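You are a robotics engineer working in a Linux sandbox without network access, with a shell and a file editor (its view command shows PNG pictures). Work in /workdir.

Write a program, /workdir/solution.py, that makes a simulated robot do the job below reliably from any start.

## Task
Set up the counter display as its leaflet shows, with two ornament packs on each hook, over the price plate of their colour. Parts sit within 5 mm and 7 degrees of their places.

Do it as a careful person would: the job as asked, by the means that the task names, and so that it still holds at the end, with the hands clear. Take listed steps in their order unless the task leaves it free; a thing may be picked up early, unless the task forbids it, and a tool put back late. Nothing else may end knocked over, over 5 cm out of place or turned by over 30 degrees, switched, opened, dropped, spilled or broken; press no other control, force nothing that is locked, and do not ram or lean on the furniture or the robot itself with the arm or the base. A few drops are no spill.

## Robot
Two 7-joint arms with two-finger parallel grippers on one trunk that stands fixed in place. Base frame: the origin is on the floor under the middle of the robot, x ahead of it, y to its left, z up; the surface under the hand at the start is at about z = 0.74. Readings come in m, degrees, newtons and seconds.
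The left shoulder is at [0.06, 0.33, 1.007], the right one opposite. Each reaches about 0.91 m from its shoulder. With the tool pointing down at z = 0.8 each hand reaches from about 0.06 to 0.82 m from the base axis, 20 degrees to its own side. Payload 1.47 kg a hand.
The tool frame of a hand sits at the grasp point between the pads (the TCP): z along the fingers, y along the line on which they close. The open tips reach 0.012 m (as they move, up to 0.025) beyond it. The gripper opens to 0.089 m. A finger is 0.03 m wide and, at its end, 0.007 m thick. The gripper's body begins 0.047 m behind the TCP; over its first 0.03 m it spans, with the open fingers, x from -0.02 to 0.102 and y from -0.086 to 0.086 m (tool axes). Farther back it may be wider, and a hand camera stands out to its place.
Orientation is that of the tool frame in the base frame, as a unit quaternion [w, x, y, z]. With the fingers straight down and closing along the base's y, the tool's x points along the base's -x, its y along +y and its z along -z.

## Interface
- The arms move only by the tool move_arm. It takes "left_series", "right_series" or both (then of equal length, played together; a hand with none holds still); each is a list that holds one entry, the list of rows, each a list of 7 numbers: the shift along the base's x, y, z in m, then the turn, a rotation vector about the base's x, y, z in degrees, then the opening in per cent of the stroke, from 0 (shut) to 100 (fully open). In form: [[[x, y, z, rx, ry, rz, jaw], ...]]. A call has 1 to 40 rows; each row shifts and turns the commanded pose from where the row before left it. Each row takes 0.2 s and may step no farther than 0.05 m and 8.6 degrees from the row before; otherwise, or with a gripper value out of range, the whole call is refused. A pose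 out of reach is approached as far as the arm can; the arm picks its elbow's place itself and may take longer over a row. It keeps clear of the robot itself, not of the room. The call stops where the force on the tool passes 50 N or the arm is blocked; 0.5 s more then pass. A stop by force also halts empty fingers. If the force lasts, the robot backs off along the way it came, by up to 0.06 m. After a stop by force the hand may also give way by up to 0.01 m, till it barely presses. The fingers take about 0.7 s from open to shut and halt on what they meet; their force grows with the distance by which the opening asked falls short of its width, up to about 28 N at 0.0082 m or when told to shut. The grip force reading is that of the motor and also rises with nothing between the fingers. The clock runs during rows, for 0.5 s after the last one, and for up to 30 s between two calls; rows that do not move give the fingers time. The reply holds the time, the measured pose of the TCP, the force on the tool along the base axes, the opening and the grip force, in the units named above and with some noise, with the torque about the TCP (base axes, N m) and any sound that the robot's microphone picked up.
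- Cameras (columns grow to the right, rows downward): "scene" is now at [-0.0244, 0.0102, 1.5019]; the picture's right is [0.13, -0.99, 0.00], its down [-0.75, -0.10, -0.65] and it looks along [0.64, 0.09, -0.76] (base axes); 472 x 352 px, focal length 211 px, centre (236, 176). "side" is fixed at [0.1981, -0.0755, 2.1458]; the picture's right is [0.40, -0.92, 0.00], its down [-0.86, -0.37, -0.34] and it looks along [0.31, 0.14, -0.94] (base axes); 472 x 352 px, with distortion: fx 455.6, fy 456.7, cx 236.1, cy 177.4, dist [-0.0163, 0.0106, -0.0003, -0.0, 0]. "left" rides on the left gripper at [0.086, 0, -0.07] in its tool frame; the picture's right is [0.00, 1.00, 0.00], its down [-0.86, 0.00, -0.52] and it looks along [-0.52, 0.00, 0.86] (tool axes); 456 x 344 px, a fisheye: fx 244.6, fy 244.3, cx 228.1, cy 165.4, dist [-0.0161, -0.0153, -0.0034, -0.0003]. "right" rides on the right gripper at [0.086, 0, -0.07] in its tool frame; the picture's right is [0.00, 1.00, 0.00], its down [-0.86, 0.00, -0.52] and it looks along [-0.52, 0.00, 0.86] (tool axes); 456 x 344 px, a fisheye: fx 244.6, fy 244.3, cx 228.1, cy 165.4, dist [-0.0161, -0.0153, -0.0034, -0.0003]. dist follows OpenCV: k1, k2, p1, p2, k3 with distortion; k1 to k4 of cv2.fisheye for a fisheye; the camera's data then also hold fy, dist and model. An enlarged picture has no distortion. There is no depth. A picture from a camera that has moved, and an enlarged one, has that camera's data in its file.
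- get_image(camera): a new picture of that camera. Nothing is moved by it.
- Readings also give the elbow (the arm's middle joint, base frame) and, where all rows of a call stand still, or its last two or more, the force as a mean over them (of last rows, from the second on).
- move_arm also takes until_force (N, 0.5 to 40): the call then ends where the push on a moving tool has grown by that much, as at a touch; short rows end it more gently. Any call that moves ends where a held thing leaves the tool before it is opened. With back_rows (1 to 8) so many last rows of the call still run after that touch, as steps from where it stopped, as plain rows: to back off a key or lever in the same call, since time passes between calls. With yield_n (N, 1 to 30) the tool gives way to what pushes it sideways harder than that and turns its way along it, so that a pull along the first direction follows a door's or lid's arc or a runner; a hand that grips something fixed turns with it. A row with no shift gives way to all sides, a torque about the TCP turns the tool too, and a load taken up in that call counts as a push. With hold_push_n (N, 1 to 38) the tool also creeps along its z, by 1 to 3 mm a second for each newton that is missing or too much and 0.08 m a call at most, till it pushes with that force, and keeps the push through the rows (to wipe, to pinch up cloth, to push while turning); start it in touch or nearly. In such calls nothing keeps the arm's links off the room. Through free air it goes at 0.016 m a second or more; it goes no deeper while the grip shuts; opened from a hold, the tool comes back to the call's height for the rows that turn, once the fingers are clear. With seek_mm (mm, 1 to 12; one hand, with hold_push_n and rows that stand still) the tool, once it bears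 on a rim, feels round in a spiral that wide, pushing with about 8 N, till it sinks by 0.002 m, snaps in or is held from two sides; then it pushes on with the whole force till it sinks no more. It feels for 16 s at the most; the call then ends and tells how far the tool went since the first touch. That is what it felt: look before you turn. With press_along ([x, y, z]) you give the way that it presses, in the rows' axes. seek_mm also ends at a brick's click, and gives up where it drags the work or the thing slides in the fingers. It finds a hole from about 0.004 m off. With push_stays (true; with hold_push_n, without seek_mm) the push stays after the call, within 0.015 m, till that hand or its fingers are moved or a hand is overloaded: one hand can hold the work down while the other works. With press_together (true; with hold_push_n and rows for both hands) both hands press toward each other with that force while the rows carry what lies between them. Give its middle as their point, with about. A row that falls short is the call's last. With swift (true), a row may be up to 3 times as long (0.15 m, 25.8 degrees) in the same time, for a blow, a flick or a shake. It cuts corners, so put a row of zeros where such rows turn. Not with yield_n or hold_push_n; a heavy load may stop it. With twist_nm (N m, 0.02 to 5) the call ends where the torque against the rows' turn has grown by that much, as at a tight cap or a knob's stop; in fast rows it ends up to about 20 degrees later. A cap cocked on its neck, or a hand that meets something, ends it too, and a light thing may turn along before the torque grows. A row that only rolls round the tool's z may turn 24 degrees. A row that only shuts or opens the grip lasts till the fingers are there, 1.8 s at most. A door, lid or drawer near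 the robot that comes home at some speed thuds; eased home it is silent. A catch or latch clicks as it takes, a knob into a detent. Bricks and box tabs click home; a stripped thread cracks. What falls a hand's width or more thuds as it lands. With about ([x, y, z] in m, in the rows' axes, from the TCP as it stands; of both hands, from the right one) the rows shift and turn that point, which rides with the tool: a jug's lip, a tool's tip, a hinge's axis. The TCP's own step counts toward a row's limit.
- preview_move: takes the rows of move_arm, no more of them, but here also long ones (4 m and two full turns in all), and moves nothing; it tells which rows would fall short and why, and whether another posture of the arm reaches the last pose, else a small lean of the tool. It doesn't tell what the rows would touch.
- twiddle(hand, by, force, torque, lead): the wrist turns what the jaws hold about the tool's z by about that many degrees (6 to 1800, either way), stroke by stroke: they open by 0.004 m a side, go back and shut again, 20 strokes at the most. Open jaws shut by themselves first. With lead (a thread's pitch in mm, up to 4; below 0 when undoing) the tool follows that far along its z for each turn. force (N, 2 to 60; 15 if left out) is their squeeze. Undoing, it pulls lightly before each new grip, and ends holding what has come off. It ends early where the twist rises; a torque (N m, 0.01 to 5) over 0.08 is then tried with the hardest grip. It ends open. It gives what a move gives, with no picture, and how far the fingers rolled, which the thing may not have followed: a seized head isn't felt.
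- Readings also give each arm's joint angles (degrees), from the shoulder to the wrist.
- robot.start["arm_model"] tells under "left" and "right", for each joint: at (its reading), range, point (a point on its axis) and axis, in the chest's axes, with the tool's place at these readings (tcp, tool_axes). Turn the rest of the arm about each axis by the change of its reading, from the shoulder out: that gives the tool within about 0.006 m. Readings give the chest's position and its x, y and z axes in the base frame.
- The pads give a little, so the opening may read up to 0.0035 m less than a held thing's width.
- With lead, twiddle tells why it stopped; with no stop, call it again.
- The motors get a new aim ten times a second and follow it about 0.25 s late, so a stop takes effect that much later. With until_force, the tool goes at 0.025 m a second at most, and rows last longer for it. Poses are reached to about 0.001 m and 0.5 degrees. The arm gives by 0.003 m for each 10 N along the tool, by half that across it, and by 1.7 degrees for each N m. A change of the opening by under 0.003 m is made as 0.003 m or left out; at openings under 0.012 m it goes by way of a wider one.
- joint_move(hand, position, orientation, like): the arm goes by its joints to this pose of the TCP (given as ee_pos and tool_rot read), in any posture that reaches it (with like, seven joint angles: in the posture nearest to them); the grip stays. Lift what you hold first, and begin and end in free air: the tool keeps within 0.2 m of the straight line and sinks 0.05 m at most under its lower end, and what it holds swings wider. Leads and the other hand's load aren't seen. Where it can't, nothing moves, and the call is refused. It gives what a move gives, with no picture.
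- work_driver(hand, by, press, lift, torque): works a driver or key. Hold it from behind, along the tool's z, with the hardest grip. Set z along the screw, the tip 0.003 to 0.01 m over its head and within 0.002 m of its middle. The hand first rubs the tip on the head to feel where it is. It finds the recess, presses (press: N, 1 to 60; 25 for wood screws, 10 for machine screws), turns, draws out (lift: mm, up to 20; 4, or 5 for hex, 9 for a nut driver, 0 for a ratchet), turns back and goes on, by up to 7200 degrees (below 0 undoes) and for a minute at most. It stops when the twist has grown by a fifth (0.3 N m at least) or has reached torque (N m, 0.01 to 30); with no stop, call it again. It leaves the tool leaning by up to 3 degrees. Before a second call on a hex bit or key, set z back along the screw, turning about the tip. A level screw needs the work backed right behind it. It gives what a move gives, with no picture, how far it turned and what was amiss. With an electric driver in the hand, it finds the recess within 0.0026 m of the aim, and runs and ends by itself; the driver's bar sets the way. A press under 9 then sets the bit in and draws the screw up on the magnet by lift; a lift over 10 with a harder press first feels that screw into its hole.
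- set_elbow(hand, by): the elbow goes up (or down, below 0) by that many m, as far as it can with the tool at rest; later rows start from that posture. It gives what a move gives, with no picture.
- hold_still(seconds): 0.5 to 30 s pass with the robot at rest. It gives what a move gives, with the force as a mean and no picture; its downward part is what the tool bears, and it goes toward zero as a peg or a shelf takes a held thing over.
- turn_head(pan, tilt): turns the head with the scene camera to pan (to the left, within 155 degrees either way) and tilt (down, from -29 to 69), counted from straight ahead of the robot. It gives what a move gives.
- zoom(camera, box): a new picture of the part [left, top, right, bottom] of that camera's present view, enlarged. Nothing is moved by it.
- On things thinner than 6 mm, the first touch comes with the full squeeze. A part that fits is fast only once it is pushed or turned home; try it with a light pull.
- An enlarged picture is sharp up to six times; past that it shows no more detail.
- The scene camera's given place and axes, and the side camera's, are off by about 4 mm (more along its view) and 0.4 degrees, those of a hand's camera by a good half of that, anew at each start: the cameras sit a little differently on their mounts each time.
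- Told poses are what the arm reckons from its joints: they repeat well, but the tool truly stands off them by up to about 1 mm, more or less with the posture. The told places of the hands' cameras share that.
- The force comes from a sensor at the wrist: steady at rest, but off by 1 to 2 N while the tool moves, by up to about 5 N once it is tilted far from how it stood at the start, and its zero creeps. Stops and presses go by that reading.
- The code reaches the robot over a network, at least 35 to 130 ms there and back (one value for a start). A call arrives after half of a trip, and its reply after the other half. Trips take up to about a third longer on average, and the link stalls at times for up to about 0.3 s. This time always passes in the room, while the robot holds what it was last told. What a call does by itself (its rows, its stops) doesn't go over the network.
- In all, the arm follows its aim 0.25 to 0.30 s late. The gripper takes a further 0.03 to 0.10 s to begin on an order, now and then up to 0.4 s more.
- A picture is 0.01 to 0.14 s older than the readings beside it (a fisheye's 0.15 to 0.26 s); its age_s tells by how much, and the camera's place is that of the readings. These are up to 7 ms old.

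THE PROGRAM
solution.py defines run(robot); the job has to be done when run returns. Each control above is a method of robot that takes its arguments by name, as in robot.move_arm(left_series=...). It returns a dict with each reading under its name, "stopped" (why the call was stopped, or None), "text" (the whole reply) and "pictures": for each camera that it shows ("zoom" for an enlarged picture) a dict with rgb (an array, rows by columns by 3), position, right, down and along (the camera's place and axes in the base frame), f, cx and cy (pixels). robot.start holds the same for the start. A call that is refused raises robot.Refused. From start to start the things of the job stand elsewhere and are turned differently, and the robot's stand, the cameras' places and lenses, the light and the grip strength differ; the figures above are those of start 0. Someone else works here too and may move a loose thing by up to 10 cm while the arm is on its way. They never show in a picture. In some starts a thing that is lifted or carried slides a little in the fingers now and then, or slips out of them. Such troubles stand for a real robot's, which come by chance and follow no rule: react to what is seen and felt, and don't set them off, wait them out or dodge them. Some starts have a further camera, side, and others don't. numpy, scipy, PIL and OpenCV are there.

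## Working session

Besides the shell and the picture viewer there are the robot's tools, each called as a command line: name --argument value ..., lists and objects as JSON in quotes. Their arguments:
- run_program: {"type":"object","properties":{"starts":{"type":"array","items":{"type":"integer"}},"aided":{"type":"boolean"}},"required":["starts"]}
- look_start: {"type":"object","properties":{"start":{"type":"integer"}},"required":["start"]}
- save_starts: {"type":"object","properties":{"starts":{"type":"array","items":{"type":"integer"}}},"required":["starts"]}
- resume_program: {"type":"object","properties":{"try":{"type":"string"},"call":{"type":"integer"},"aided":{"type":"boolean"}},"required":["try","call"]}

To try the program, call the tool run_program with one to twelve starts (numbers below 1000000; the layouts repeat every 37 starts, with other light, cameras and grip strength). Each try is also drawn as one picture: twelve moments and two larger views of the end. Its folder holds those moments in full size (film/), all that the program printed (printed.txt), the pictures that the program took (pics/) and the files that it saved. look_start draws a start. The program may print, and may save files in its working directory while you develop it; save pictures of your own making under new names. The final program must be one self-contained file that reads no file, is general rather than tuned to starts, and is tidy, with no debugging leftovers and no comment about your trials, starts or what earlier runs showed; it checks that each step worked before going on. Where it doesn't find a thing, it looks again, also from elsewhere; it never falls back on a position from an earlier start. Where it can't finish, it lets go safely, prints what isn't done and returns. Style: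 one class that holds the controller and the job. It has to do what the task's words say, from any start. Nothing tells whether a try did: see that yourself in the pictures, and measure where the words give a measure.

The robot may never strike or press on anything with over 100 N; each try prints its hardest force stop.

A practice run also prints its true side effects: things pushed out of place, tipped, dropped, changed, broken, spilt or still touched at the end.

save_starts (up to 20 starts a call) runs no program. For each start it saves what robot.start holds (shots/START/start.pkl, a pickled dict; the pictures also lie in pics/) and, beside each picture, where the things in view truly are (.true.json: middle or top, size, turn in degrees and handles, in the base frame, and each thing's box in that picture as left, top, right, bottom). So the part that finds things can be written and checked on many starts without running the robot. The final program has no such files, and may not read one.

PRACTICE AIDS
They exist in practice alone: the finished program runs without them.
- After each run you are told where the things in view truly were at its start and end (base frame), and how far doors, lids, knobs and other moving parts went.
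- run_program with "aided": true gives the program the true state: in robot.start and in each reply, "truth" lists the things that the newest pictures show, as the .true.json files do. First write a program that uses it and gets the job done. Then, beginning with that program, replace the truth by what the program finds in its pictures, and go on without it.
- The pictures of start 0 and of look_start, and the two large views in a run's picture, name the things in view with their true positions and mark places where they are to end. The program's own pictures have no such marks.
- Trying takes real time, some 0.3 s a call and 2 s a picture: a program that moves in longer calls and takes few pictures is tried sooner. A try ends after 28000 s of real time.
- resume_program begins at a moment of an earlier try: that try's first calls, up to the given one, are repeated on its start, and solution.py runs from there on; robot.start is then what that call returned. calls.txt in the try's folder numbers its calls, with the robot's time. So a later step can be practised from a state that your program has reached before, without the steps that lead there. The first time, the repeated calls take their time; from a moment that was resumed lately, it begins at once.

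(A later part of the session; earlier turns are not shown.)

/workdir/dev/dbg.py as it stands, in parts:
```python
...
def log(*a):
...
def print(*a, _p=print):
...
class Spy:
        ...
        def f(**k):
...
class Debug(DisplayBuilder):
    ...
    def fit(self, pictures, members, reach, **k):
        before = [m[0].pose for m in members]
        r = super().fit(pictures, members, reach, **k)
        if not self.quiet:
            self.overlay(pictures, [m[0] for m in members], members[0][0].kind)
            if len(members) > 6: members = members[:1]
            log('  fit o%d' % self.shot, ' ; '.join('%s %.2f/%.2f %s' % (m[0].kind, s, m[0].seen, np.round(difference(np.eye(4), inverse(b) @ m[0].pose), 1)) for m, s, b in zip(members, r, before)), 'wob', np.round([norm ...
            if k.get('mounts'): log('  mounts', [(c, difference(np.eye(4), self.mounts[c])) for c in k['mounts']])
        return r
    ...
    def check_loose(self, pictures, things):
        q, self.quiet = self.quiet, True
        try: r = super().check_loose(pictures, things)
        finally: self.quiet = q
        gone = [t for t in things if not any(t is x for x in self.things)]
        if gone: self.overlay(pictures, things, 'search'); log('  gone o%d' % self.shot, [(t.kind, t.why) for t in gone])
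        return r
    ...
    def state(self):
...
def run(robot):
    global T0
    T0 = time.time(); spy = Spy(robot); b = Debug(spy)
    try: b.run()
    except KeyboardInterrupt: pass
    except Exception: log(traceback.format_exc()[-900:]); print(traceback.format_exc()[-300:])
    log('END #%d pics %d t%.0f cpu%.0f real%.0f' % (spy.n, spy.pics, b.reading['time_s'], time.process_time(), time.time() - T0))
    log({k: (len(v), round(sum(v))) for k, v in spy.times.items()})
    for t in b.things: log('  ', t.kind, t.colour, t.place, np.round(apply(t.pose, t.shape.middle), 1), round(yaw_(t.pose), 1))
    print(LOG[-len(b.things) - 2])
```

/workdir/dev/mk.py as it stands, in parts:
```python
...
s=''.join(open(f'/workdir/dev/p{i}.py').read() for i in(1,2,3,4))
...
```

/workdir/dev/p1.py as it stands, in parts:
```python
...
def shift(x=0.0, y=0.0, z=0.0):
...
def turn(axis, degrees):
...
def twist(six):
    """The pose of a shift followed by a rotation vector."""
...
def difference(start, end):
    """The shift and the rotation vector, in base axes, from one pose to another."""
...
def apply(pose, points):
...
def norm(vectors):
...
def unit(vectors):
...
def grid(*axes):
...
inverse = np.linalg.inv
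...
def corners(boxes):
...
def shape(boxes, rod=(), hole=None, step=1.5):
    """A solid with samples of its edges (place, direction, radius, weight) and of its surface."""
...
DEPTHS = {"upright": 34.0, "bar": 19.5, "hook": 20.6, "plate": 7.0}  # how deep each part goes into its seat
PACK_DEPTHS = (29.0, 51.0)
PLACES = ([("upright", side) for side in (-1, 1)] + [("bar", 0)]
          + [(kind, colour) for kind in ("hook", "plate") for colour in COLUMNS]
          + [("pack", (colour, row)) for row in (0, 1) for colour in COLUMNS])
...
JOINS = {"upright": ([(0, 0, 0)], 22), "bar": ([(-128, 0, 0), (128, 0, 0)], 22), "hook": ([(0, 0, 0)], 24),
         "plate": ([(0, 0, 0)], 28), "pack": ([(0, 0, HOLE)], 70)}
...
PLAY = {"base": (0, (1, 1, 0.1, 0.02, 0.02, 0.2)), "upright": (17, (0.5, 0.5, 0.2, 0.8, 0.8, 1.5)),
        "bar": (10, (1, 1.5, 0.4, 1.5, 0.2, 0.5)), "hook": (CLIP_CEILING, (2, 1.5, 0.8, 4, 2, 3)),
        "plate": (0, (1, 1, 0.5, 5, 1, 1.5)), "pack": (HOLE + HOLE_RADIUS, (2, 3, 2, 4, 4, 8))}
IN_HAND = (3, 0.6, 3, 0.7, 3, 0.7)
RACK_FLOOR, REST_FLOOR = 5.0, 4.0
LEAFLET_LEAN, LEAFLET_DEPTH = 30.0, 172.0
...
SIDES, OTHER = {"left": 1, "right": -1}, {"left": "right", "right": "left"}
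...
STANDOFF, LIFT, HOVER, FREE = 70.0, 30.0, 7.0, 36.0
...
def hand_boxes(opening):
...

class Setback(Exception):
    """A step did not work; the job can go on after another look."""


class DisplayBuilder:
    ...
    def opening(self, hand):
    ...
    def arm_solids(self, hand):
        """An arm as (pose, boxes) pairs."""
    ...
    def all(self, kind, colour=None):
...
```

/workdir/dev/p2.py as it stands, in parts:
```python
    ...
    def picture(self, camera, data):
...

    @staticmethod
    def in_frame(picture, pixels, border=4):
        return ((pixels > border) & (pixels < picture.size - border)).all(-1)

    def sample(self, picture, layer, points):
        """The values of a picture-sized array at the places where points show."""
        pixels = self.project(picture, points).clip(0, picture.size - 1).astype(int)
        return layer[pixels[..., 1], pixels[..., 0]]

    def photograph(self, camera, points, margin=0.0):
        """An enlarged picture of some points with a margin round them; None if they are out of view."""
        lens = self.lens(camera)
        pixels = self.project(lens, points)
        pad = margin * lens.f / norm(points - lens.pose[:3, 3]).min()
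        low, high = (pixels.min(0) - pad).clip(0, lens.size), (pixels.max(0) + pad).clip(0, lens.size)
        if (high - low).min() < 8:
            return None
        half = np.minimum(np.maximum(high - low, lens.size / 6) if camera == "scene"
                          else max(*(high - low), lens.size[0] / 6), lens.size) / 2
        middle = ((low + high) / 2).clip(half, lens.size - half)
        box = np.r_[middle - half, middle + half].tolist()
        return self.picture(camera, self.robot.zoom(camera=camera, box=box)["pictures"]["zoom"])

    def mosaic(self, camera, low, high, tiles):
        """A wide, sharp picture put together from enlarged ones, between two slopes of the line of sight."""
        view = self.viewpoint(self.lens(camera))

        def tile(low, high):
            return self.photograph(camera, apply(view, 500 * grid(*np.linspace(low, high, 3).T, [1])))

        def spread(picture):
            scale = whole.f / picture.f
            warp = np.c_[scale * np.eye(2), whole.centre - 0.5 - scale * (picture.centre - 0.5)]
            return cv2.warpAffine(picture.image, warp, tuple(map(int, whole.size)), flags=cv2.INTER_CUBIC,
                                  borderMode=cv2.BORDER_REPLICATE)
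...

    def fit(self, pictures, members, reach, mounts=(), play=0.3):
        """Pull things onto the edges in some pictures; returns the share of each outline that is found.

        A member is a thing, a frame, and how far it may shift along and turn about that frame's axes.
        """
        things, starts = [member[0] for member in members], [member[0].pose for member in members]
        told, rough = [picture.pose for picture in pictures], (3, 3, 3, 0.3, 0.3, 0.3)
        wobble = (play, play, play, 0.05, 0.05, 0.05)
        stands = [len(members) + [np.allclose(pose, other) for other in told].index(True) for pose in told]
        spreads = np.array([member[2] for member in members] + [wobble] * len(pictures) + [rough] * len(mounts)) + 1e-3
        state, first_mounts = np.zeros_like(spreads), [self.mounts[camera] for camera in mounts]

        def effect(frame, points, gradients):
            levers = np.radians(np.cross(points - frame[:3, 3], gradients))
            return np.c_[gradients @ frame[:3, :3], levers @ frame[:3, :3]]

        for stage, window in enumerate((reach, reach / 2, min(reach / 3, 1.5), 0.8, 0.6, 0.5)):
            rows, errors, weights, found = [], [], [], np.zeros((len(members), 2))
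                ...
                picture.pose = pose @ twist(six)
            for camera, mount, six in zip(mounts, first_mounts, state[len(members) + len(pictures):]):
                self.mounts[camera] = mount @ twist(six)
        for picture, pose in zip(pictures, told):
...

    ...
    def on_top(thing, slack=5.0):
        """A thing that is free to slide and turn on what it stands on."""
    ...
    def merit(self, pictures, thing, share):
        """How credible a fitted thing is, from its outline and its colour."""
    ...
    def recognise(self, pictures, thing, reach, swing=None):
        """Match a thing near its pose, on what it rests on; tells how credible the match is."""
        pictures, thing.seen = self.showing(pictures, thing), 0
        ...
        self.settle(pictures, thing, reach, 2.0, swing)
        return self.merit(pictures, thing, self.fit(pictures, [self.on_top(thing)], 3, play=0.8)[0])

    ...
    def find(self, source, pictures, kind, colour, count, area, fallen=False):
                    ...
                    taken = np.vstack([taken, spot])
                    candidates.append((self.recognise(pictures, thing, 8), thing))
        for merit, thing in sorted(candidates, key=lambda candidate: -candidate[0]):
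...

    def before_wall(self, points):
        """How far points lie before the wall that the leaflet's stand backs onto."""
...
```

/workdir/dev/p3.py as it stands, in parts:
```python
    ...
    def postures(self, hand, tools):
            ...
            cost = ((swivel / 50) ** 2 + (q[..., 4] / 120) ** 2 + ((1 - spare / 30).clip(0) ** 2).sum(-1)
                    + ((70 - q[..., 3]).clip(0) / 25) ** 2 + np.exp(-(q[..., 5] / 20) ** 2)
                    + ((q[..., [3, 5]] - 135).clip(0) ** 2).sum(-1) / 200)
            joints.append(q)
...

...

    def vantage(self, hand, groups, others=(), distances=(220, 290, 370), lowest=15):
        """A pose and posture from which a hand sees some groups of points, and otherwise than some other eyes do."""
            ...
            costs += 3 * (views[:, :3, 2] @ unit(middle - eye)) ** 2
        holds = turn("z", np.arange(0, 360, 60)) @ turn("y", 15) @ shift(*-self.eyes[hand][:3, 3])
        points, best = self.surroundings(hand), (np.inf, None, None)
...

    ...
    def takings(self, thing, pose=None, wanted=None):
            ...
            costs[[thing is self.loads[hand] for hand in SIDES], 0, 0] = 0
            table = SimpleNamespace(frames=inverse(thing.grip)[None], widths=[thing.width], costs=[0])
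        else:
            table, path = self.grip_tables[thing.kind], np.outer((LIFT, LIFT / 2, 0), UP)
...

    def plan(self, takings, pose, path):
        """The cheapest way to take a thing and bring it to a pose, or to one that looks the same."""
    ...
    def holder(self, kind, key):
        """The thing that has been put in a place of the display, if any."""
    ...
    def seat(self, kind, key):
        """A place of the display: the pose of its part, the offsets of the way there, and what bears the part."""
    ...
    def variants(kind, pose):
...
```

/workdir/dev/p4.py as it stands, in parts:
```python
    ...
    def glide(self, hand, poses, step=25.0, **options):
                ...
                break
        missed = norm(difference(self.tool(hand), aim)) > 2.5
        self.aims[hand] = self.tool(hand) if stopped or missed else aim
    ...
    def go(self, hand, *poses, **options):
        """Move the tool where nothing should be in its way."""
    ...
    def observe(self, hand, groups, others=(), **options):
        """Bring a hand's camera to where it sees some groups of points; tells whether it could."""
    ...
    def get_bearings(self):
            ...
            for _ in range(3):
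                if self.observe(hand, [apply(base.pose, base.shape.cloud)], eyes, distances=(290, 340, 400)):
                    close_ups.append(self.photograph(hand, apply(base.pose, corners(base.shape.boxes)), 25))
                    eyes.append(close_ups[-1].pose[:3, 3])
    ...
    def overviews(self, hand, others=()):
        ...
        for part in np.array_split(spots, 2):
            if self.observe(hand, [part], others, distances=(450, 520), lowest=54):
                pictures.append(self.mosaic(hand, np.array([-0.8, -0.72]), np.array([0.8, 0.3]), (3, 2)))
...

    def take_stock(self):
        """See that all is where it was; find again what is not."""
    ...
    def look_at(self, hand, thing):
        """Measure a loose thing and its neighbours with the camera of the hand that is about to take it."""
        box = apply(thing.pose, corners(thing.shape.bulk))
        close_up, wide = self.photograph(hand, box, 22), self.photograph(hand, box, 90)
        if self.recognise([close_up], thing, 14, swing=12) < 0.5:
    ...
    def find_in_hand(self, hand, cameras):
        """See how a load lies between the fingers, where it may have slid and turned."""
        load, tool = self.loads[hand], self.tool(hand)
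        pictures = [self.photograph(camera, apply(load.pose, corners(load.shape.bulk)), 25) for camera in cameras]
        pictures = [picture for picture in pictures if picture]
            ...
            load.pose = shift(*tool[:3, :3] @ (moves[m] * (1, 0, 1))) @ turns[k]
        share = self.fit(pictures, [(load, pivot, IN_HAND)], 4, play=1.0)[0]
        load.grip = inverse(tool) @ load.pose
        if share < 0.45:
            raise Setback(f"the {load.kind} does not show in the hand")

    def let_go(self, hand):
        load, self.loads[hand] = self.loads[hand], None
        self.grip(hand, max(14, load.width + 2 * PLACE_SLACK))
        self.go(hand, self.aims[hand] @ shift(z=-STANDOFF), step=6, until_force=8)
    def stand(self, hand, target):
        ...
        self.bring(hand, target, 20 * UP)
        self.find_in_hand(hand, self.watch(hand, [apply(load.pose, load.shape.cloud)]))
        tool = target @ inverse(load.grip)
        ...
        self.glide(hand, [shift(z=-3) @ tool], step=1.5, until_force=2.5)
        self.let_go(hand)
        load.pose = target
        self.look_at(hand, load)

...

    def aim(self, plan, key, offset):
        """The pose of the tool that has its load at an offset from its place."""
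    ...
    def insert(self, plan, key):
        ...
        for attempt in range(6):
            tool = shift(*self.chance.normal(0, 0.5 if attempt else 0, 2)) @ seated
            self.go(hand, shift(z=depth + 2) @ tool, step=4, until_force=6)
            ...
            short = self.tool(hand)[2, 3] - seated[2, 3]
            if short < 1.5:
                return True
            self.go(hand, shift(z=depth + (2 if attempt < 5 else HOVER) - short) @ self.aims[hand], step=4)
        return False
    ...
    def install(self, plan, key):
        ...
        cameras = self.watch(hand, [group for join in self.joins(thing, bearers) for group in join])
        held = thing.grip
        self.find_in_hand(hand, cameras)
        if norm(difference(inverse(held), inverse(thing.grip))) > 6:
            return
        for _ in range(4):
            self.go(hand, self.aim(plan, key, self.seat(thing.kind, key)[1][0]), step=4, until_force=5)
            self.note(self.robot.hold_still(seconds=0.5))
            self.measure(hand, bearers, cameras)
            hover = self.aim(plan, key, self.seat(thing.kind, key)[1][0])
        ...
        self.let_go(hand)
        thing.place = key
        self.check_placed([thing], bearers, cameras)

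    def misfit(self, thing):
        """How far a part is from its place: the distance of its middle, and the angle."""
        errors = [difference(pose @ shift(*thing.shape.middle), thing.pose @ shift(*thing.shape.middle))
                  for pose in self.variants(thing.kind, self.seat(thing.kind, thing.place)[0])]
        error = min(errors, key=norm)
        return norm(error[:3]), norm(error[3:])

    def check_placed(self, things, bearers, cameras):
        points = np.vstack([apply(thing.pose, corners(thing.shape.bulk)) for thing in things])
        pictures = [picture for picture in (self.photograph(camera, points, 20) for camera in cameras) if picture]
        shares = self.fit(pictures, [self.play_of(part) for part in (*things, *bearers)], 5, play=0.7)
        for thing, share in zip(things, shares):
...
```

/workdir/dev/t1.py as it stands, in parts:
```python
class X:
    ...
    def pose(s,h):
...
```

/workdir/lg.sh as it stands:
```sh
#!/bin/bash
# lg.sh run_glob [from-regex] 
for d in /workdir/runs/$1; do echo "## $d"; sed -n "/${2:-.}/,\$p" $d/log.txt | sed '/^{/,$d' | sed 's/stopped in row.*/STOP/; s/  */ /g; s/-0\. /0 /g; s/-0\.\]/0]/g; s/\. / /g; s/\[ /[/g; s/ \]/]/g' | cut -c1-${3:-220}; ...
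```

run_program --starts '[0,10,24]'

```text
start 0: the program ran to its end; ended at 306 s after 211 calls; force stops 0; side effects: stand bar is still touched; picture: runs/013_start0/film.png
truly, at the start (base frame, m): display base middle [0.648, 0.062, 0.763], turned -64.0 degrees; slotted upright middle [0.705, 0.427, 0.82], turned -85.0 degrees; slotted upright middle [0.71, 0.357, 0.82], turned 95.0 degrees; notched crossbar middle [0.48, 0.122, 0.755], turned -92.0 degrees; bar hook middle [0.695, 0.489, 0.755], turned 80.0 degrees; snowflake ornament pack middle [0.827, -0.113, 0.778], turned 155.0 degrees; snowflake ornament pack middle [0.451, -0.103, 0.778], turned 127.0 degrees; price plate middle [0.623, 0.385, 0.76], turned -85.0 degrees; bar hook middle [0.427, 0.26, 0.755], turned -179.0 degrees; penguin ornament pack middle [0.879, -0.194, 0.778], turned -78.0 degrees; penguin ornament pack middle [0.644, -0.236, 0.778], turned -140.0 degrees; price plate middle [0.663, 0.388, 0.76], turned -85.0 degrees; bar hook middle [0.772, 0.462, 0.755], turned 14.0 degrees; star ornament pack middle [0.464, -0.192, 0.778], turned -77.0 degrees; star ornament pack middle [0.638, -0.159, 0.778], turned 75.0 degrees; price plate middle [0.583, 0.382, 0.76], turned -85.0 degrees
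truly, at the end (base frame, m): display base middle [0.648, 0.062, 0.763], turned -64.0 degrees; slotted upright middle [0.628, 0.195, 0.827], turned -64.0 degrees; slotted upright middle [0.739, -0.036, 0.827], turned 116.0 degrees; notched crossbar middle [0.302, 0.615, 1.057], turned -60.0 degrees; bar hook middle [0.695, 0.489, 0.755], turned 80.0 degrees; snowflake ornament pack middle [0.827, -0.113, 0.778], turned 155.0 degrees; snowflake ornament pack middle [0.451, -0.103, 0.778], turned 127.0 degrees; price plate middle [0.623, 0.385, 0.76], turned -85.0 degrees; bar hook middle [0.427, 0.26, 0.755], turned -179.0 degrees; penguin ornament pack middle [0.879, -0.194, 0.778], turned -78.0 degrees; penguin ornament pack middle [0.644, -0.236, 0.778], turned -140.0 degrees; price plate middle [0.663, 0.388, 0.76], turned -85.0 degrees; bar hook middle [0.772, 0.462, 0.755], turned 14.0 degrees; star ornament pack middle [0.464, -0.192, 0.778], turned -77.0 degrees; star ornament pack middle [0.638, -0.159, 0.778], turned 75.0 degrees; price plate middle [0.583, 0.382, 0.76], turned -85.0 degrees
something near the upright has moved
the left arm stopped: out of reach
                           ~~~~~~~~~~~~^^^^^^^^^^^^^^^^^^^^^^^^^^^^^^^^^^^^^^^^^^^^^^^^
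  File "solution.py", line 977, in options
    costs = np.full((len(SIDES), *table.costs.shape), np.inf)
                                  ^^^^^^^^^^^^^^^^^
AttributeError: 'list' object has no attribute 'shape'

END #211 pics 96 t304 cpu76 real361

start 10: the program ran to its end; ended at 576 s after 383 calls; force stops 0; side effects: stand hook is still touched; picture: runs/013_start10/film.png
truly, at the start (base frame, m): display base middle [0.437, -0.092, 0.763], turned -90.0 degrees; slotted upright middle [0.531, 0.166, 0.82], turned -98.0 degrees; slotted upright middle [0.522, 0.097, 0.82], turned 82.0 degrees; notched crossbar middle [0.23, -0.031, 0.751], turned 91.0 degrees; bar hook middle [0.41, 0.283, 0.755], turned -176.0 degrees; snowflake ornament pack middle [0.464, -0.289, 0.778], turned -107.0 degrees; snowflake ornament pack middle [0.49, -0.428, 0.778], turned -46.0 degrees; price plate middle [0.443, 0.143, 0.76], turned -98.0 degrees; bar hook middle [0.271, 0.235, 0.755], turned 54.0 degrees; penguin ornament pack middle [0.714, -0.35, 0.778], turned -83.0 degrees; penguin ornament pack middle [0.373, -0.307, 0.778], turned -35.0 degrees; price plate middle [0.482, 0.137, 0.76], turned -98.0 degrees; bar hook middle [0.547, 0.241, 0.755], turned -98.0 degrees; star ornament pack middle [0.551, -0.101, 0.778], turned -162.0 degrees; star ornament pack middle [0.32, -0.36, 0.778], turned -176.0 degrees; price plate middle [0.403, 0.148, 0.76], turned -98.0 degrees
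truly, at the end (base frame, m): display base middle [0.437, -0.092, 0.763], turned -90.0 degrees; slotted upright middle [0.477, -0.22, 0.827], turned 90.0 degrees; slotted upright middle [0.476, 0.036, 0.827], turned -90.0 degrees; notched crossbar middle [0.477, -0.092, 0.893], turned -90.0 degrees; bar hook middle [0.328, -0.639, 1.064], turned 60.0 degrees; snowflake ornament pack middle [0.464, -0.289, 0.778], turned -107.0 degrees; snowflake ornament pack middle [0.49, -0.428, 0.778], turned -46.0 degrees; price plate middle [0.443, 0.143, 0.76], turned -98.0 degrees; bar hook middle [0.271, 0.235, 0.755], turned 54.0 degrees; penguin ornament pack middle [0.714, -0.35, 0.778], turned -83.0 degrees; penguin ornament pack middle [0.373, -0.307, 0.778], turned -35.0 degrees; price plate middle [0.482, 0.137, 0.76], turned -98.0 degrees; bar hook middle [0.442, -0.018, 0.898], turned -90.0 degrees; star ornament pack middle [0.551, -0.101, 0.778], turned -162.0 degrees; star ornament pack middle [0.32, -0.36, 0.778], turned -176.0 degrees; price plate middle [0.403, 0.148, 0.76], turned -98.0 degrees
something near the upright has moved
something near the upright has moved
the hook does not go into its place
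                           ~~~~~~~~~~~~^^^^^^^^^^^^^^^^^^^^^^^^^^^^^^^^^^^^^^^^^^^^^^^^
  File "solution.py", line 977, in options
    costs = np.full((len(SIDES), *table.costs.shape), np.inf)
                                  ^^^^^^^^^^^^^^^^^
AttributeError: 'list' object has no attribute 'shape'

END #383 pics 136 t575 cpu115 real674

start 24: the program ran to its end; ended at 536 s after 376 calls; force stops 0; side effects: none; picture: runs/013_start24/film.png
truly, at the start (base frame, m): display base middle [0.725, -0.018, 0.763], turned -89.0 degrees; slotted upright middle [0.734, 0.269, 0.82], turned -92.0 degrees; slotted upright middle [0.731, 0.199, 0.82], turned 88.0 degrees; notched crossbar middle [0.568, -0.021, 0.755], turned -83.0 degrees; bar hook middle [0.504, 0.126, 0.755], turned 151.0 degrees; snowflake ornament pack middle [0.522, -0.291, 0.778], turned 5.0 degrees; snowflake ornament pack middle [0.765, -0.211, 0.778], turned -13.0 degrees; price plate middle [0.648, 0.237, 0.76], turned -92.0 degrees; bar hook middle [0.526, 0.4, 0.755], turned 89.0 degrees; penguin ornament pack middle [0.643, -0.217, 0.778], turned -76.0 degrees; penguin ornament pack middle [0.627, -0.303, 0.778], turned -37.0 degrees; price plate middle [0.688, 0.236, 0.76], turned -92.0 degrees; bar hook middle [0.737, 0.401, 0.755], turned 140.0 degrees; star ornament pack middle [0.818, -0.312, 0.778], turned -172.0 degrees; star ornament pack middle [0.498, -0.183, 0.778], turned 131.0 degrees; price plate middle [0.608, 0.239, 0.76], turned -92.0 degrees
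truly, at the end (base frame, m): display base middle [0.725, -0.018, 0.763], turned -89.0 degrees; slotted upright middle [0.762, 0.11, 0.827], turned -89.0 degrees; slotted upright middle [0.767, -0.145, 0.827], turned 92.0 degrees; notched crossbar middle [0.765, -0.018, 0.893], turned -89.0 degrees; bar hook middle [0.6, 0.09, 0.755], turned -1.0 degrees; snowflake ornament pack middle [0.522, -0.291, 0.778], turned 5.0 degrees; snowflake ornament pack middle [0.765, -0.211, 0.778], turned -13.0 degrees; price plate middle [0.648, 0.237, 0.76], turned -92.0 degrees; bar hook middle [0.729, 0.056, 0.898], turned -89.0 degrees; penguin ornament pack middle [0.643, -0.217, 0.778], turned -76.0 degrees; penguin ornament pack middle [0.627, -0.303, 0.778], turned -37.0 degrees; price plate middle [0.688, 0.236, 0.76], turned -92.0 degrees; bar hook middle [0.737, 0.401, 0.755], turned 140.0 degrees; star ornament pack middle [0.818, -0.312, 0.778], turned -172.0 degrees; star ornament pack middle [0.498, -0.183, 0.778], turned 131.0 degrees; price plate middle [0.608, 0.239, 0.76], turned -92.0 degrees
something near the upright has moved
the left arm stopped: out of reach
something near the hook has moved
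something near the hook has moved
something near the hook has moved
something near the hook has moved
END #376 pics 158 t536 cpu110 real564
```

```bash
cd /workdir; ./lg.sh "013*" . 250 | grep -v "fit o\|^ File\|^ *~\|Traceback\|^ *\^\|^ return\|^ self\.\|^ try\|^ plan\|^ costs" | cut -c1-200 | awk '/ stop /{printf "%s", $0; next} {print}'
```

```text
## /workdir/runs/013_start0
 mounts [('left', array([-2.5 , 0.04, -1.21, -0.32, -0.14, 0.07])), ('right', array([-0.41, 1.24, -0.54, -0.03, 0.02, -0.08]))]
 mounts [('scene', array([9.29, 5.3 , 5.99, 0.47, -0.09, -0.23]))]
search o4 False missing [] weak [('hook', array([661., 495., 740.]), 0.67, 1.0, 1.29)]
 mounts [('scene', array([5.55, -1.68, 4.13, 0.1 , 0.16, -0.4])), ('left', array([-2.71, 0.45, -1.76, -0.28, -0.06, 0.01])), ('right', array([-0.29, 1.39, 0.3 , -0.01, -0.02, -0.23]))]
== #79 t78 cpu43 real119 upright -1
 pick left upright [704 427 745.] w 20 tilt 0 cost 1.8 tcp [0 0 138.]
 gone o7 [('plate', (np.float64(0.62), np.float64(0.14), np.float64(0.29)))]
** #85 SETBACK something near the upright has moved
search o8 False missing [] weak [('plate', array([623., 385., 745.]), 0.8, 0.43, 0.52)]
== #100 t123 cpu52 real159 upright -1
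 pick left upright [705 427 745.] w 20 tilt 0 cost 1.8 tcp [0 0 138.]
 #108 grip l 0 20.1 27.9
 #125 stop 1.9  misfit [('upright', array([0.5, 0.5]))]
== #129 t177 cpu59 real213 upright 1
 pick left upright [709 357 745.] w 20 tilt 30 cost 2.3 tcp [7 0 136.]
 #138 grip l 0 20.1 27.8
 misfit [('upright', array([0.7, 0.5]))]
== #158 t228 cpu66 real264 bar 0
 pick left bar [479 122 744.] w 6 tilt 15 cost 2.3 tcp [-2 0 36.]
 #168 grip l 0 6.0 28.2
 #188 stop 21.1  #191 stop 10.3  #192 stop 3.7 out of reach #194 stop 2.6 out of reach** #194 SETBACK the left arm stopped: out of reach
search o20 False missing [] weak []
== #211 t304 cpu76 real361 bar 0
"solution.py", line 1637, in fill
AttributeError: 'list' object has no attribute 'shape'

END #211 pics 96 t304 cpu76 real361
## /workdir/runs/013_start10
 mounts [('left', array([0.42, -0.2 , -0.24, 0.04, 0.19, 0.25])), ('right', array([0.11, 0.65, -0.61, 0.43, -0.27, 0.16]))]
 mounts [('scene', array([1.71, 8.46, -8.37, 0.82, 0.6 , 0.28]))]
search o4 False missing [] weak []
 mounts [('scene', array([1.3 , 2.35, -8.21, 0.44, 0.54, 0.11])), ('left', array([0.45, 0.48, -1.06, 0.02, 0.28, -0.04])), ('right', array([-0.94, 0.72, -4.26, 0.44, -0.13, 0]))]
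== #80 t81 cpu49 real130 upright -1
 pick right upright [521 97 745.] w 20 tilt 0 cost 1.7 tcp [0 0 138.]
 gone o7 [('plate', (np.float64(0.61), np.float64(0.13), np.float64(0.31)))]
** #85 SETBACK something near the upright has moved
search o8 False missing [] weak [('plate', array([442., 143., 745.]), 0.83, 0.35, 0.52)]
== #100 t124 cpu60 real170 upright -1
 pick right upright [522 97 745.] w 20 tilt 0 cost 1.7 tcp [0 0 138.]
 gone o10 [('plate', (np.float64(0.61), np.float64(0.04), np.float64(0.3)))]
** #105 SETBACK something near the upright has moved
search o11 False missing [] weak [('plate', array([442., 143., 745.]), 0.82, 0.36, 0.52)]
== #120 t148 cpu70 real196 upright -1
 pick right upright [522 97 745.] w 20 tilt 0 cost 1.7 tcp [0 0 138.]
 #127 grip r 0 20.0 23.0
 #143 stop 2.3  misfit [('upright', array([1 , 0.2]))]
== #147 t200 cpu80 real254 upright 1
 pick right upright [528 167 745.] w 20 tilt 15 cost 1.8 tcp [0 -3 138.]
 #155 grip r 0 20.0 23.3
 #173 stop 9.9  misfit [('upright', array([0.9, 0.1]))]
== #178 t255 cpu88 real314 bar 0
 pick right bar [230 -30 740.] w 6 tilt 15 cost 3.9 tcp [-2 0 36.]
 #191 grip r 0 6.0 22.3
 REFUSED joint_move it found no way there; nothing moved
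 swing off r [23 1 20 113 -88 11 -50.] [-53 -15 88 116 -63 -3 -65.]
 #211 stop 9.0  #212 stop 2.6 out of reach misfit [('bar', array([0.8, 0.2]))]
== #216 t318 cpu97 real390 hook blue
 pick left hook [577 235 740.] w 12.5 tilt 0 cost 2.9 tcp [0 0 33.]
 #225 grip l 0 12.9 22.8
 #243 stop 6.6  #244 stop 7.0  #247 stop 2.5  misfit [('hook', array([1.3, 2]))]
== #251 t373 cpu103 real448 hook red
 pick right hook [411 250 740.] w 12.5 tilt 0 cost 3.0 tcp [0 0 33.]
 #263 grip r 0 12.9 22.6
 #286 stop 4.8  #287 stop 5.3  #290 stop 8.6  #291 stop 9.1  #294 stop 8.6  #295 stop 9.2  #298 stop 8.8  #299 stop 9.3  #302 stop 8.6  #303 stop 9.1  #306 stop 8.6  #307 stop 9.3  #315 stop 8.7  #316 stop 9.3  #319 stop 8.7  #320 stop 9.2  #323 stop 8.7  #324 stop 9.2  #327 stop 8.7  #328 stop 9.2  #331 stop 5.0  #332 stop 5.4  #335 stop 8.5  #336 stop 9.1  #344 stop 9.2  #345 stop 9.8  #348 stop 9.4  #349 stop 9.9  #352 stop 9.1  #353 stop 9.7  #356 stop 9.1  #357 stop 9.6  #360 stop 9.1  #361 stop 9.7  #364 stop 8.9  #365 stop 9.4 ** #366 SETBACK the hook does not go into its place
search o34 False missing [] weak []
== #383 t575 cpu115 real674 hook red
"solution.py", line 1637, in fill
AttributeError: 'list' object has no attribute 'shape'

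END #383 pics 136 t575 cpu115 real674
## /workdir/runs/013_start24
 mounts [('left', array([0.17, 0.84, 0.98, 0.29, -0.14, 0.28])), ('right', array([1.38, -2.45, 3.34, -0.29, 0.03, 0.27]))]
 mounts [('scene', array([-0.22, 9.69, 1.87, 0.07, -0.15, 0.56]))]
search o4 False missing [] weak []
 mounts [('scene', array([2.32, 4.96, 0.03, -0.19, -0.26, 0.52])), ('left', array([-0.13, 1.04, 0.85, 0.3 , -0.07, 0.21])), ('right', array([2.01, -0.92, 4.55, -0.08, 0.03, 0.14]))]
== #77 t74 cpu42 real117 upright -1
 pick left upright [733 269 745.] w 20 tilt 15 cost 1.8 tcp [0 -3 138.]
 gone o7 [('plate', (np.float64(0.7), np.float64(0.04), np.float64(0.31)))]
** #82 SETBACK something near the upright has moved
search o8 False missing [] weak [('plate', array([607., 238., 745.]), 0.86, 0.38, 0.52)]
== #96 t114 cpu51 real153 upright -1
 pick left upright [734 269 745.] w 20 tilt 15 cost 1.8 tcp [0 -3 138.]
 #103 grip l 0 19.900000000000002 23.8
 #120 stop 36.0  #123 stop 2.0  misfit [('upright', array([0.8, 0.4]))]
== #127 t168 cpu58 real206 upright 1
 pick left upright [731 199 745.] w 20 tilt 60 cost 3.0 tcp [0 11 132.]
 #137 grip l 0 19.900000000000002 24.1
 #155 stop 34.7  #158 stop 35.9  misfit [('upright', array([0.5, 0.1]))]
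== #165 t230 cpu66 real271 bar 0
 pick right bar [567 -21 744.] w 6 tilt 60 cost 5.5 tcp [-22 0 30.]
 #177 grip r 0 6.1000000000000005 24.0
 swing off l [24 43 -1 125 -9 -71 60.] [-25 67 61 127 -7 -64 4.]
 misfit [('bar', array([0.8, 0.7]))]
== #201 t288 cpu73 real327 hook blue
 pick left hook [491 401 740.] w 12.5 tilt 45 cost 4.9 tcp [-10 0 37.]
 #213 grip l 0 12.7 23.7
 #233 stop 2.2  misfit [('hook', array([1.2, 1.1]))]
== #237 t350 cpu79 real391 hook red
 pick left hook [487 95 740.] w 16.0 tilt 30 cost 6.0 tcp [0 -13 48.]
 #246 grip l 0 16.0 24.1
 REFUSED joint_move it found no way there; nothing moved
 #264 stop 2.9  #265 stop 3.4 out of reach #267 stop 2.9 out of reach** #267 SETBACK the left arm stopped: out of reach
search o28 False missing [] weak []
 aside hook [600 125.]
 pick left hook [764 -18 884.] w 16.0 tilt 31 cost 11.2 tcp [0 -13 48.]
 #290 grip l 0 16.0 24.3
 #303 stop 3.1  gone o32 [('plate', (np.float64(0.9), np.float64(0.0), np.float64(0.52)))]
** #307 SETBACK something near the hook has moved
search o33 False missing [] weak [('plate', array([607., 238., 745.]), 0.86, 0.39, 0.52)]
== #325 t470 cpu95 real508 hook red
 pick left hook [600 124 740.] w 12.5 tilt 60 cost 5.9 tcp [-14 0 34.]
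 gone o35 [('plate', (np.float64(0.62), np.float64(0.0), np.float64(0.52))), ('plate', (np.float64(0.59), np.float64(0.07), np.float64(0.52)))]
** #331 SETBACK something near the hook has moved
search o36 False missing [] weak [('plate', array([647., 237., 745.]), 0.85, 0.31, 0.52), ('plate', array([607., 238., 745.]), 0.86, 0.39, 0.52)]
== #346 t493 cpu102 real530 hook red
 pick left hook [601 124 740.] w 12.5 tilt 60 cost 5.9 tcp [-14 0 34.]
 gone o38 [('plate', (np.float64(0.61), np.float64(0.0), np.float64(0.52))), ('plate', (np.float64(0.59), np.float64(0.07), np.float64(0.52)))]
** #352 SETBACK something near the hook has moved
search o39 False missing [] weak [('plate', array([647., 237., 745.]), 0.85, 0.31, 0.52), ('plate', array([607., 238., 745.]), 0.87, 0.4, 0.52)]
== #367 t515 cpu109 real553 hook red
 pick left hook [601 124 740.] w 12.5 tilt 60 cost 5.9 tcp [-14 0 34.]
 gone o41 [('plate', (np.float64(0.66), np.float64(0.09), np.float64(0.52))), ('plate', (np.float64(0.53), np.float64(0.09), np.float64(0.52)))]
END #376 pics 158 t536 cpu110 real564
```

```bash
cd /workdir; ./lg.sh "013_start10" "hook blue" 250 | grep "fit o"; python3 ov.py 13_10 1 33 26; grep -n "" runs/013_start10/calls.txt | sed -n '288,292p'
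```

```text
 fit o24 hook 0.73/0.74 [-0.1 0.4 0 0 0 -0.2] wob [0.7]
 fit o25 hook 0.77/1.23 [-2.1 -0.4 -0.1 -1 -0.5 0.8] wob [1.7 1.8]
 fit o26 hook 0.88/1.71 [-0.6 0.2 0.5 0.4 0.1 -0.2] ; bar 0.81/0.99 [0.3 0.1 -0.4 -0.3 0.3 0.2] wob [2.5 1.4 1.4]
 fit o27 hook 0.90/1.22 [0.5 0.4 0.5 2.3 0.7 0.1] ; bar 0.92/0.47 [0.1 0.2 -0.2 -0.1 0.2 -0.2] wob [1.7 1.5]
 fit o28 hook 0.64/0.65 [-0.1 0.5 0 0 0 -1.5] wob [1.]
 fit o29 hook 0.81/1.20 [0 0.2 -1.2 -1 -1.1 -0.1] wob [1.5 2.1]
 fit o30 hook 0.87/1.51 [-1.3 0.4 1.9 -0.2 -0.6 -0.3] ; bar 0.86/0.63 [2 -0.4 -0.5 -0.2 -0.6 0] wob [1.6 1.1 1.1]
 fit o31 hook 0.88/1.51 [0.6 0.2 -0.2 -0.1 0.3 0] ; bar 0.91/0.80 [0.9 0.5 -0.6 0 -0.3 0.1] wob [1.7 0.7 0.7]
 fit o32 hook 0.91/1.53 [0.4 0.2 -0.4 0 0 0.1] ; bar 0.91/0.65 [0.3 0.2 -0.5 0.3 -0.2 0] wob [1.6 0.9 0.8]
 fit o33 hook 0.86/1.51 [0.2 0 0 -0.2 -0.1 -0.2] ; bar 0.88/0.63 [0.8 0.4 -0.5 0.5 -0.1 0] wob [1.4 0.8 0.7]
288:288 430.6 s move_arm
289:289 433.7 s move_arm
290:290 435.6 s move_arm
291:291 437.2 s move_arm
292:292 438.0 s move_arm
```

View /workdir/v/a.png

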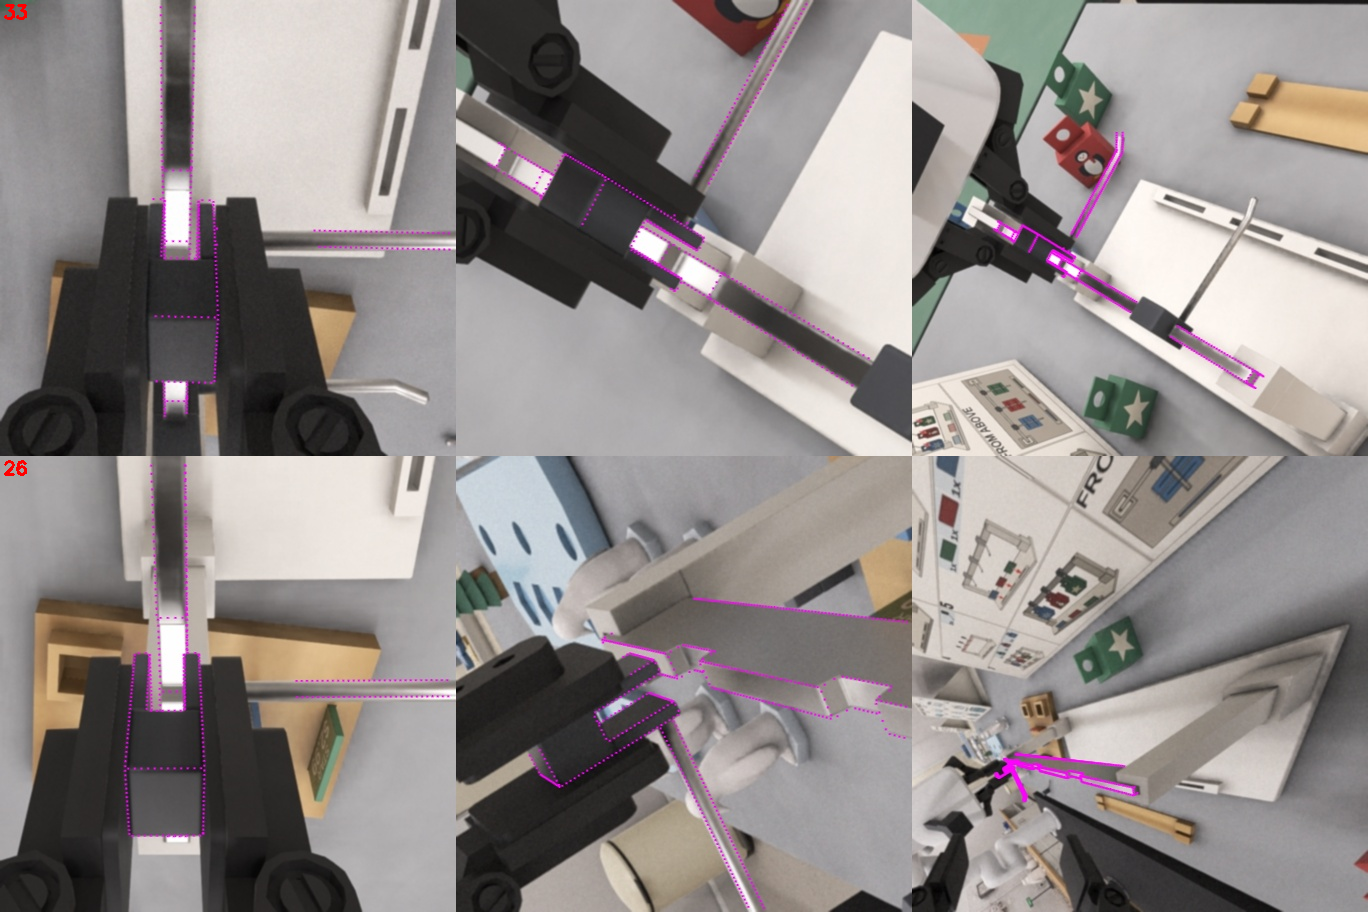

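```bash
cd /workdir/dev; cat > ed.py <<'E'
class F:
    def __init__(s,n): s.n='/workdir/dev/'+n; s.s=open(s.n).read()
    def __enter__(s): return s
    def __exit__(s,t,*a):
        if t is None: open(s.n,'w').write(s.s)
    def rep(s,a,b,c=1):
        assert a in s.s,a
        s.s=s.s.replace(a,b,c)
    def cut(s,a,b,new):
        i=s.s.index(a); j=s.s.index(b,i) if b else len(s.s); s.s=s.s[:i]+new+s.s[j:]
E
python3 - <<'E'
from ed import F
with F('p1.py') as f:
    f.rep('''class Setback(''','''def edges_of(*things):
    """The places and directions of the edge samples of some things, the most telling first."""
    rows = [np.c_[apply(thing.pose, thing.shape.edges[:, :3]), thing.shape.edges[:, 3:6] @ thing.pose[:3, :3].T,
                  np.linspace(0, 1, len(thing.shape.edges))] for thing in things]
    rows = np.vstack(rows)
    return rows[rows[:, 6].argsort(), :6]


def extent_of(*things):
    return np.vstack([apply(thing.pose, corners(thing.shape.bulk)) for thing in things])


class Setback(''')
    f.rep('"bar": (10, (1, 1.5, 0.4, 1.5, 0.2, 0.5))','"bar": (10, (0.8, 1.5, 0.2, 1.5, 0.05, 0.5))')
with F('p3.py') as f:
    f.cut("    def vantage(","        holds = turn(",'''    def insight(self, edges, eyes, solids):
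        """For each eye: how firmly the edges that it sees pin down a shift, as a matrix."""
        edges = edges[:48]
        rays = edges[:, :3] - eyes[:, None]
        hidden = self.hidden(np.tile(edges[:, :3], (len(eyes), 1)), np.repeat(eyes, len(edges), 0), solids)
        normals = np.cross(unit(rays), edges[:, 3:]) * ~hidden.reshape(*rays.shape[:2], 1)
        return normals.transpose(0, 2, 1) @ normals / len(edges)

    def vantage(self, hand, groups, others=(), distances=(220, 290, 370), lowest=15):
        """A pose and posture from which a hand sees of some groups of edges what some other eyes do not."""
        middle = np.mean([group[:, :3].mean(0) for group in groups], 0)
        azimuth, elevation, distance = grid(np.arange(0, 360, 15), np.arange(lowest, 85, 13), distances).T
        views = shift(*middle) @ turn("z", azimuth) @ turn("y", 90 + elevation) @ shift(z=-distance)
        near = (norm(views[:, :3, 3] - self.shoulders[hand]) < 800) & (self.before_wall(views[:, :3, 3]) > 120)
        views, costs = views[near], distance[near] / 150
        solids = [(thing.pose, thing.shape.boxes) for thing in self.things] + self.arm_solids(OTHER[hand])[:3]
        solids.append((self.tool(OTHER[hand]), hand_boxes(self.opening(OTHER[hand]))[:-2]))
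        for group in groups:
            known = 0.004 * np.eye(3) + (self.insight(group, np.array(others), solids).sum(0) if len(others) else 0)
            fresh = self.insight(group, views[:, :3, 3], solids)
            costs += (3 * np.log(np.trace(inverse(known + fresh), axis1=1, axis2=2))
                      - np.log(np.trace(fresh, axis1=1, axis2=2) + 0.02)) / len(groups) ** 0.5
        for eye in others:
            costs += 2 * (views[:, :3, 2] @ unit(middle - eye)) ** 2
''')
    f.rep("widths=[thing.width], costs=[0])","widths=[thing.width],\n                                    costs=np.zeros(costs.shape[1:]))")
    f.rep('''np.exp(-(q[..., 5] / 20) ** 2)
''','''2 * np.exp(-(q[..., 5].clip(0) / 25) ** 2)
''')
with F('p2.py') as f:
    f.rep("wobble = (play, play, play, 0.05, 0.05, 0.05)","wobble = (play, play, play, 0.1, 0.1, 0.1)")
    f.rep("mounts=(), play=0.3):","mounts=(), play=0.7):")
    f.rep("told, rough = [picture.pose for picture in pictures], (3, 3, 3, 0.3, 0.3, 0.3)","told = [picture.pose for picture in pictures]")
    f.rep("spreads = np.array([member[2] for member in members] + [wobble] * len(pictures) + [rough] * len(mounts)) + 1e-3","spreads = 1e-3 + np.array([member[2] for member in members] + [wobble] * len(pictures)\n                                  + [MOUNT_PLAY[camera == \"scene\"] for camera in mounts])")
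    f.rep("state, first_mounts = np.zeros_like(spreads), [self.mounts[camera] for camera in mounts]","state = np.zeros_like(spreads)\n        for k, camera in enumerate(mounts):\n            state[k - len(mounts)] = difference(np.eye(4), self.mounts[camera])")
    f.rep('''            for camera, mount, six in zip(mounts, first_mounts, state[len(members) + len(pictures):]):
                self.mounts[camera] = mount @ twist(six)''','''            for camera, six in zip(mounts, state[len(members) + len(pictures):]):
                self.mounts[camera] = twist(six)''')
    f.rep('''tells how credible the match is."""''','''tells what share of its outline shows."""''')
    f.rep("return self.merit(pictures, thing, self.fit(pictures, [self.on_top(thing)], 3, play=0.8)[0])","return self.fit(pictures, [self.on_top(thing)], 3)[0]")
    f.rep("candidates.append((self.recognise(pictures, thing, 8), thing))","candidates.append((self.merit(pictures, thing, self.recognise(pictures, thing, 8)), thing))")
with F('p1.py') as f:
    f.rep("IN_HAND = (3, 0.6, 3, 0.7, 3, 0.7)\n","IN_HAND = (2, 0.6, 2, 0.7, 2, 0.7)\nMOUNT_PLAY = ((2, 2, 2.5, 0.25, 0.25, 0.25), (4, 4, 6, 0.4, 0.4, 0.4))  # of a hand's camera, and of the head's\n")
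    f.rep("PACK_DEPTHS =","FUMBLE = {\"upright\": (0.5, 0.5), \"bar\": (0.5, 0.5), \"hook\": (1.3, 0.5), \"plate\": (0.7, 0.5)}  # how widely to feel\nPACK_DEPTHS =")
with F('p4.py') as f:
    f.rep("missed = norm(difference(self.tool(hand), aim)) > 2.5","missed = norm(difference(self.tool(hand), aim)) > 7")
    f.rep("[apply(base.pose, base.shape.cloud)]","[edges_of(base)]")
    f.rep("apply(base.pose, corners(base.shape.boxes))","extent_of(base)")
    f.rep('''            if self.observe(hand, [part], others,''','''            marks = np.c_[self.chance.permutation(part), unit(self.chance.normal(size=part.shape))]
            if self.observe(hand, [marks], others,''')
    f.rep("box = apply(thing.pose, corners(thing.shape.bulk))\n        close_up, wide = self.photograph(hand, box, 22), self.photograph(hand, box, 90)","close_up, wide = (self.photograph(hand, extent_of(thing), margin) for margin in (22, 90))")
    f.rep("self.photograph(camera, apply(load.pose, corners(load.shape.bulk)), 25)","self.photograph(camera, extent_of(load), 25)")
    f.rep('''        share = self.fit(pictures, [(load, pivot, IN_HAND)], 4, play=1.0)[0]
        load.grip = inverse(tool) @ load.pose
        if share < 0.45:
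            raise Setback(f"the {load.kind} does not show in the hand")
''','''        if self.fit(pictures, [(load, pivot, IN_HAND)], 4, play=1.2)[0] < 0.45:
            raise Setback(f"the {load.kind} does not show in the hand")
        slide = norm(difference(inverse(load.grip), inverse(load.pose) @ tool))
        if slide > 3.5:
            load.grip = inverse(tool) @ load.pose
        load.pose = tool @ load.grip
        return slide
''')
    f.rep('''        load, self.loads[hand] = self.loads[hand], None
''','''        self.go(hand, self.tool(hand))
        load, self.loads[hand] = self.loads[hand], None
''')
    f.rep("[apply(load.pose, load.shape.cloud)]","[edges_of(load)]")
    f.cut("    @staticmethod\n    def joins(","    def aim(",'''    @staticmethod
    def joins(load, bearers):
        """Where a load will meet what bears it: for each joint, the edges of both that are nearest."""
        groups, (spots, radius) = (edges_of(load), edges_of(*bearers)), JOINS[load.kind]
        distances = [[norm(group[:, :3] - spot) for group in groups] for spot in apply(load.pose, spots)]
        return [[group[far < far.min() + radius] for group, far in zip(groups, pair)] for pair in distances]

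    def built(self):
        """The parts of the display, each set square in its place on the base."""
        parts = [self.holder(*place) for place in PLACES if self.holder(*place)]
        for part in parts:
            part.pose = self.due(part)
        return self.all("base") + parts

    def due(self, thing):
        """The pose that a part of the display should have."""
        return min(self.variants(thing.kind, self.seat(thing.kind, thing.place)[0]),
                   key=lambda pose: norm(difference(pose, thing.pose)))

    def measure(self, hand, grip, bearers, cameras):
        """Measure a load, held about as a grip has it, against what is to bear it."""
        load, tool = self.loads[hand], self.tool(hand)
        load.pose, parts = tool @ grip, self.built()
        parts = bearers + [part for part in parts[:4] if not any(part is bearer for bearer in bearers)]
        pictures = [self.photograph(camera, np.vstack(join)[:, :3], 10)
                    for join, camera in product(self.joins(load, bearers), cameras)]
        pictures += [self.photograph(camera, extent_of(load, *bearers), 25) for camera in cameras]
        members = [(load, tool @ shift(z=12), IN_HAND), *map(self.play_of, parts)]
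        shares = self.fit([picture for picture in pictures if picture], members, 6, play=1.0)
        load.grip = inverse(tool) @ load.pose
        if shares[:1 + len(bearers)].min() < 0.5:
            raise Setback(f"the {load.kind} and its place do not show as they should")

''')
    f.rep("tool = shift(*self.chance.normal(0, 0.5 if attempt else 0, 2)) @ seated","tool = shift(*plan.target[:3, :2] @ self.chance.normal(0, FUMBLE[plan.thing.kind]) * bool(attempt)) @ seated")
    f.rep("            if short < 1.5:","            if short < 2:")
    f.rep("            self.go(hand, shift(z=depth + (2 if attempt < 5 else HOVER) - short) @ self.aims[hand], step=4)","            self.go(hand, shift(z=depth + (2 if attempt < 5 else HOVER) - short) @ self.tool(hand), step=4)")
    f.rep('''        held = thing.grip
        self.find_in_hand(hand, cameras)
        if norm(difference(inverse(held), inverse(thing.grip))) > 6:
            return
''','''        if self.find_in_hand(hand, cameras) > 6:
            return
        grip = thing.grip
''')
    f.rep("self.measure(hand, bearers, cameras)","self.measure(hand, grip, bearers, cameras)")
    f.rep('''        self.let_go(hand)
        thing.place = key
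''','''        thing.place = key
        self.let_go(hand)
''')
    f.cut("        errors = [difference(pose @ shift(*thing.shape.middle)","        return norm(error[:3])",'''        middle = shift(*thing.shape.middle)
        error = difference(self.due(thing) @ middle, thing.pose @ middle)
''')
    f.rep('''        points = np.vstack([apply(thing.pose, corners(thing.shape.bulk)) for thing in things])
        pictures = [picture for picture in (self.photograph(camera, points, 20) for camera in cameras) if picture]
''','''        pictures = [self.photograph(camera, extent_of(*things), 20) for camera in cameras]
        pictures = [picture for picture in pictures if picture]
''')
with F('dbg.py') as f:
    f.rep("[(t.kind, t.why) for t in gone]","[(t.kind, round(t.seen, 2)) for t in gone]")
    f.rep("log(traceback.format_exc()[-900:]); print(traceback.format_exc()[-300:])","tb = [l.strip() for l in traceback.format_exc().splitlines() if '~' not in l and '^' not in l]; log('EXC', ' | '.join(tb[-5:])); print(tb[-1])")
    f.rep("    def take_stock(self):","    def find_in_hand(self, *a):\n        r = super().find_in_hand(*a)\n        if r > 3.5: log('  SLIDE %.1f' % r)\n        return r\n    def take_stock(self):")
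    f.rep("if len(members) > 6: members = members[:1]","members = members[:1] if len(members) > 6 else members[:3]")
E
cat > /workdir/sm.sh <<'E'
#!/bin/bash
/workdir/lg.sh "$1" "${2:-.}" 300 | grep -v "fit o\|mounts\| grip " | sed 's/array(//g; s/np.float64//g; s/ cpu[0-9]* real[0-9]*//; s/ tcp.*//; s/ misfit \[(.[a-z]*., / mis/; s/))\]$//' | cut -c1-200 | awk '/^(==|##|\*\*|END|EXC)/{printf "\n%s", $0; next} {printf " |%s", $0}'; echo
E
chmod +x /workdir/sm.sh; python3 mk.py
```

```text
1705 lines
```

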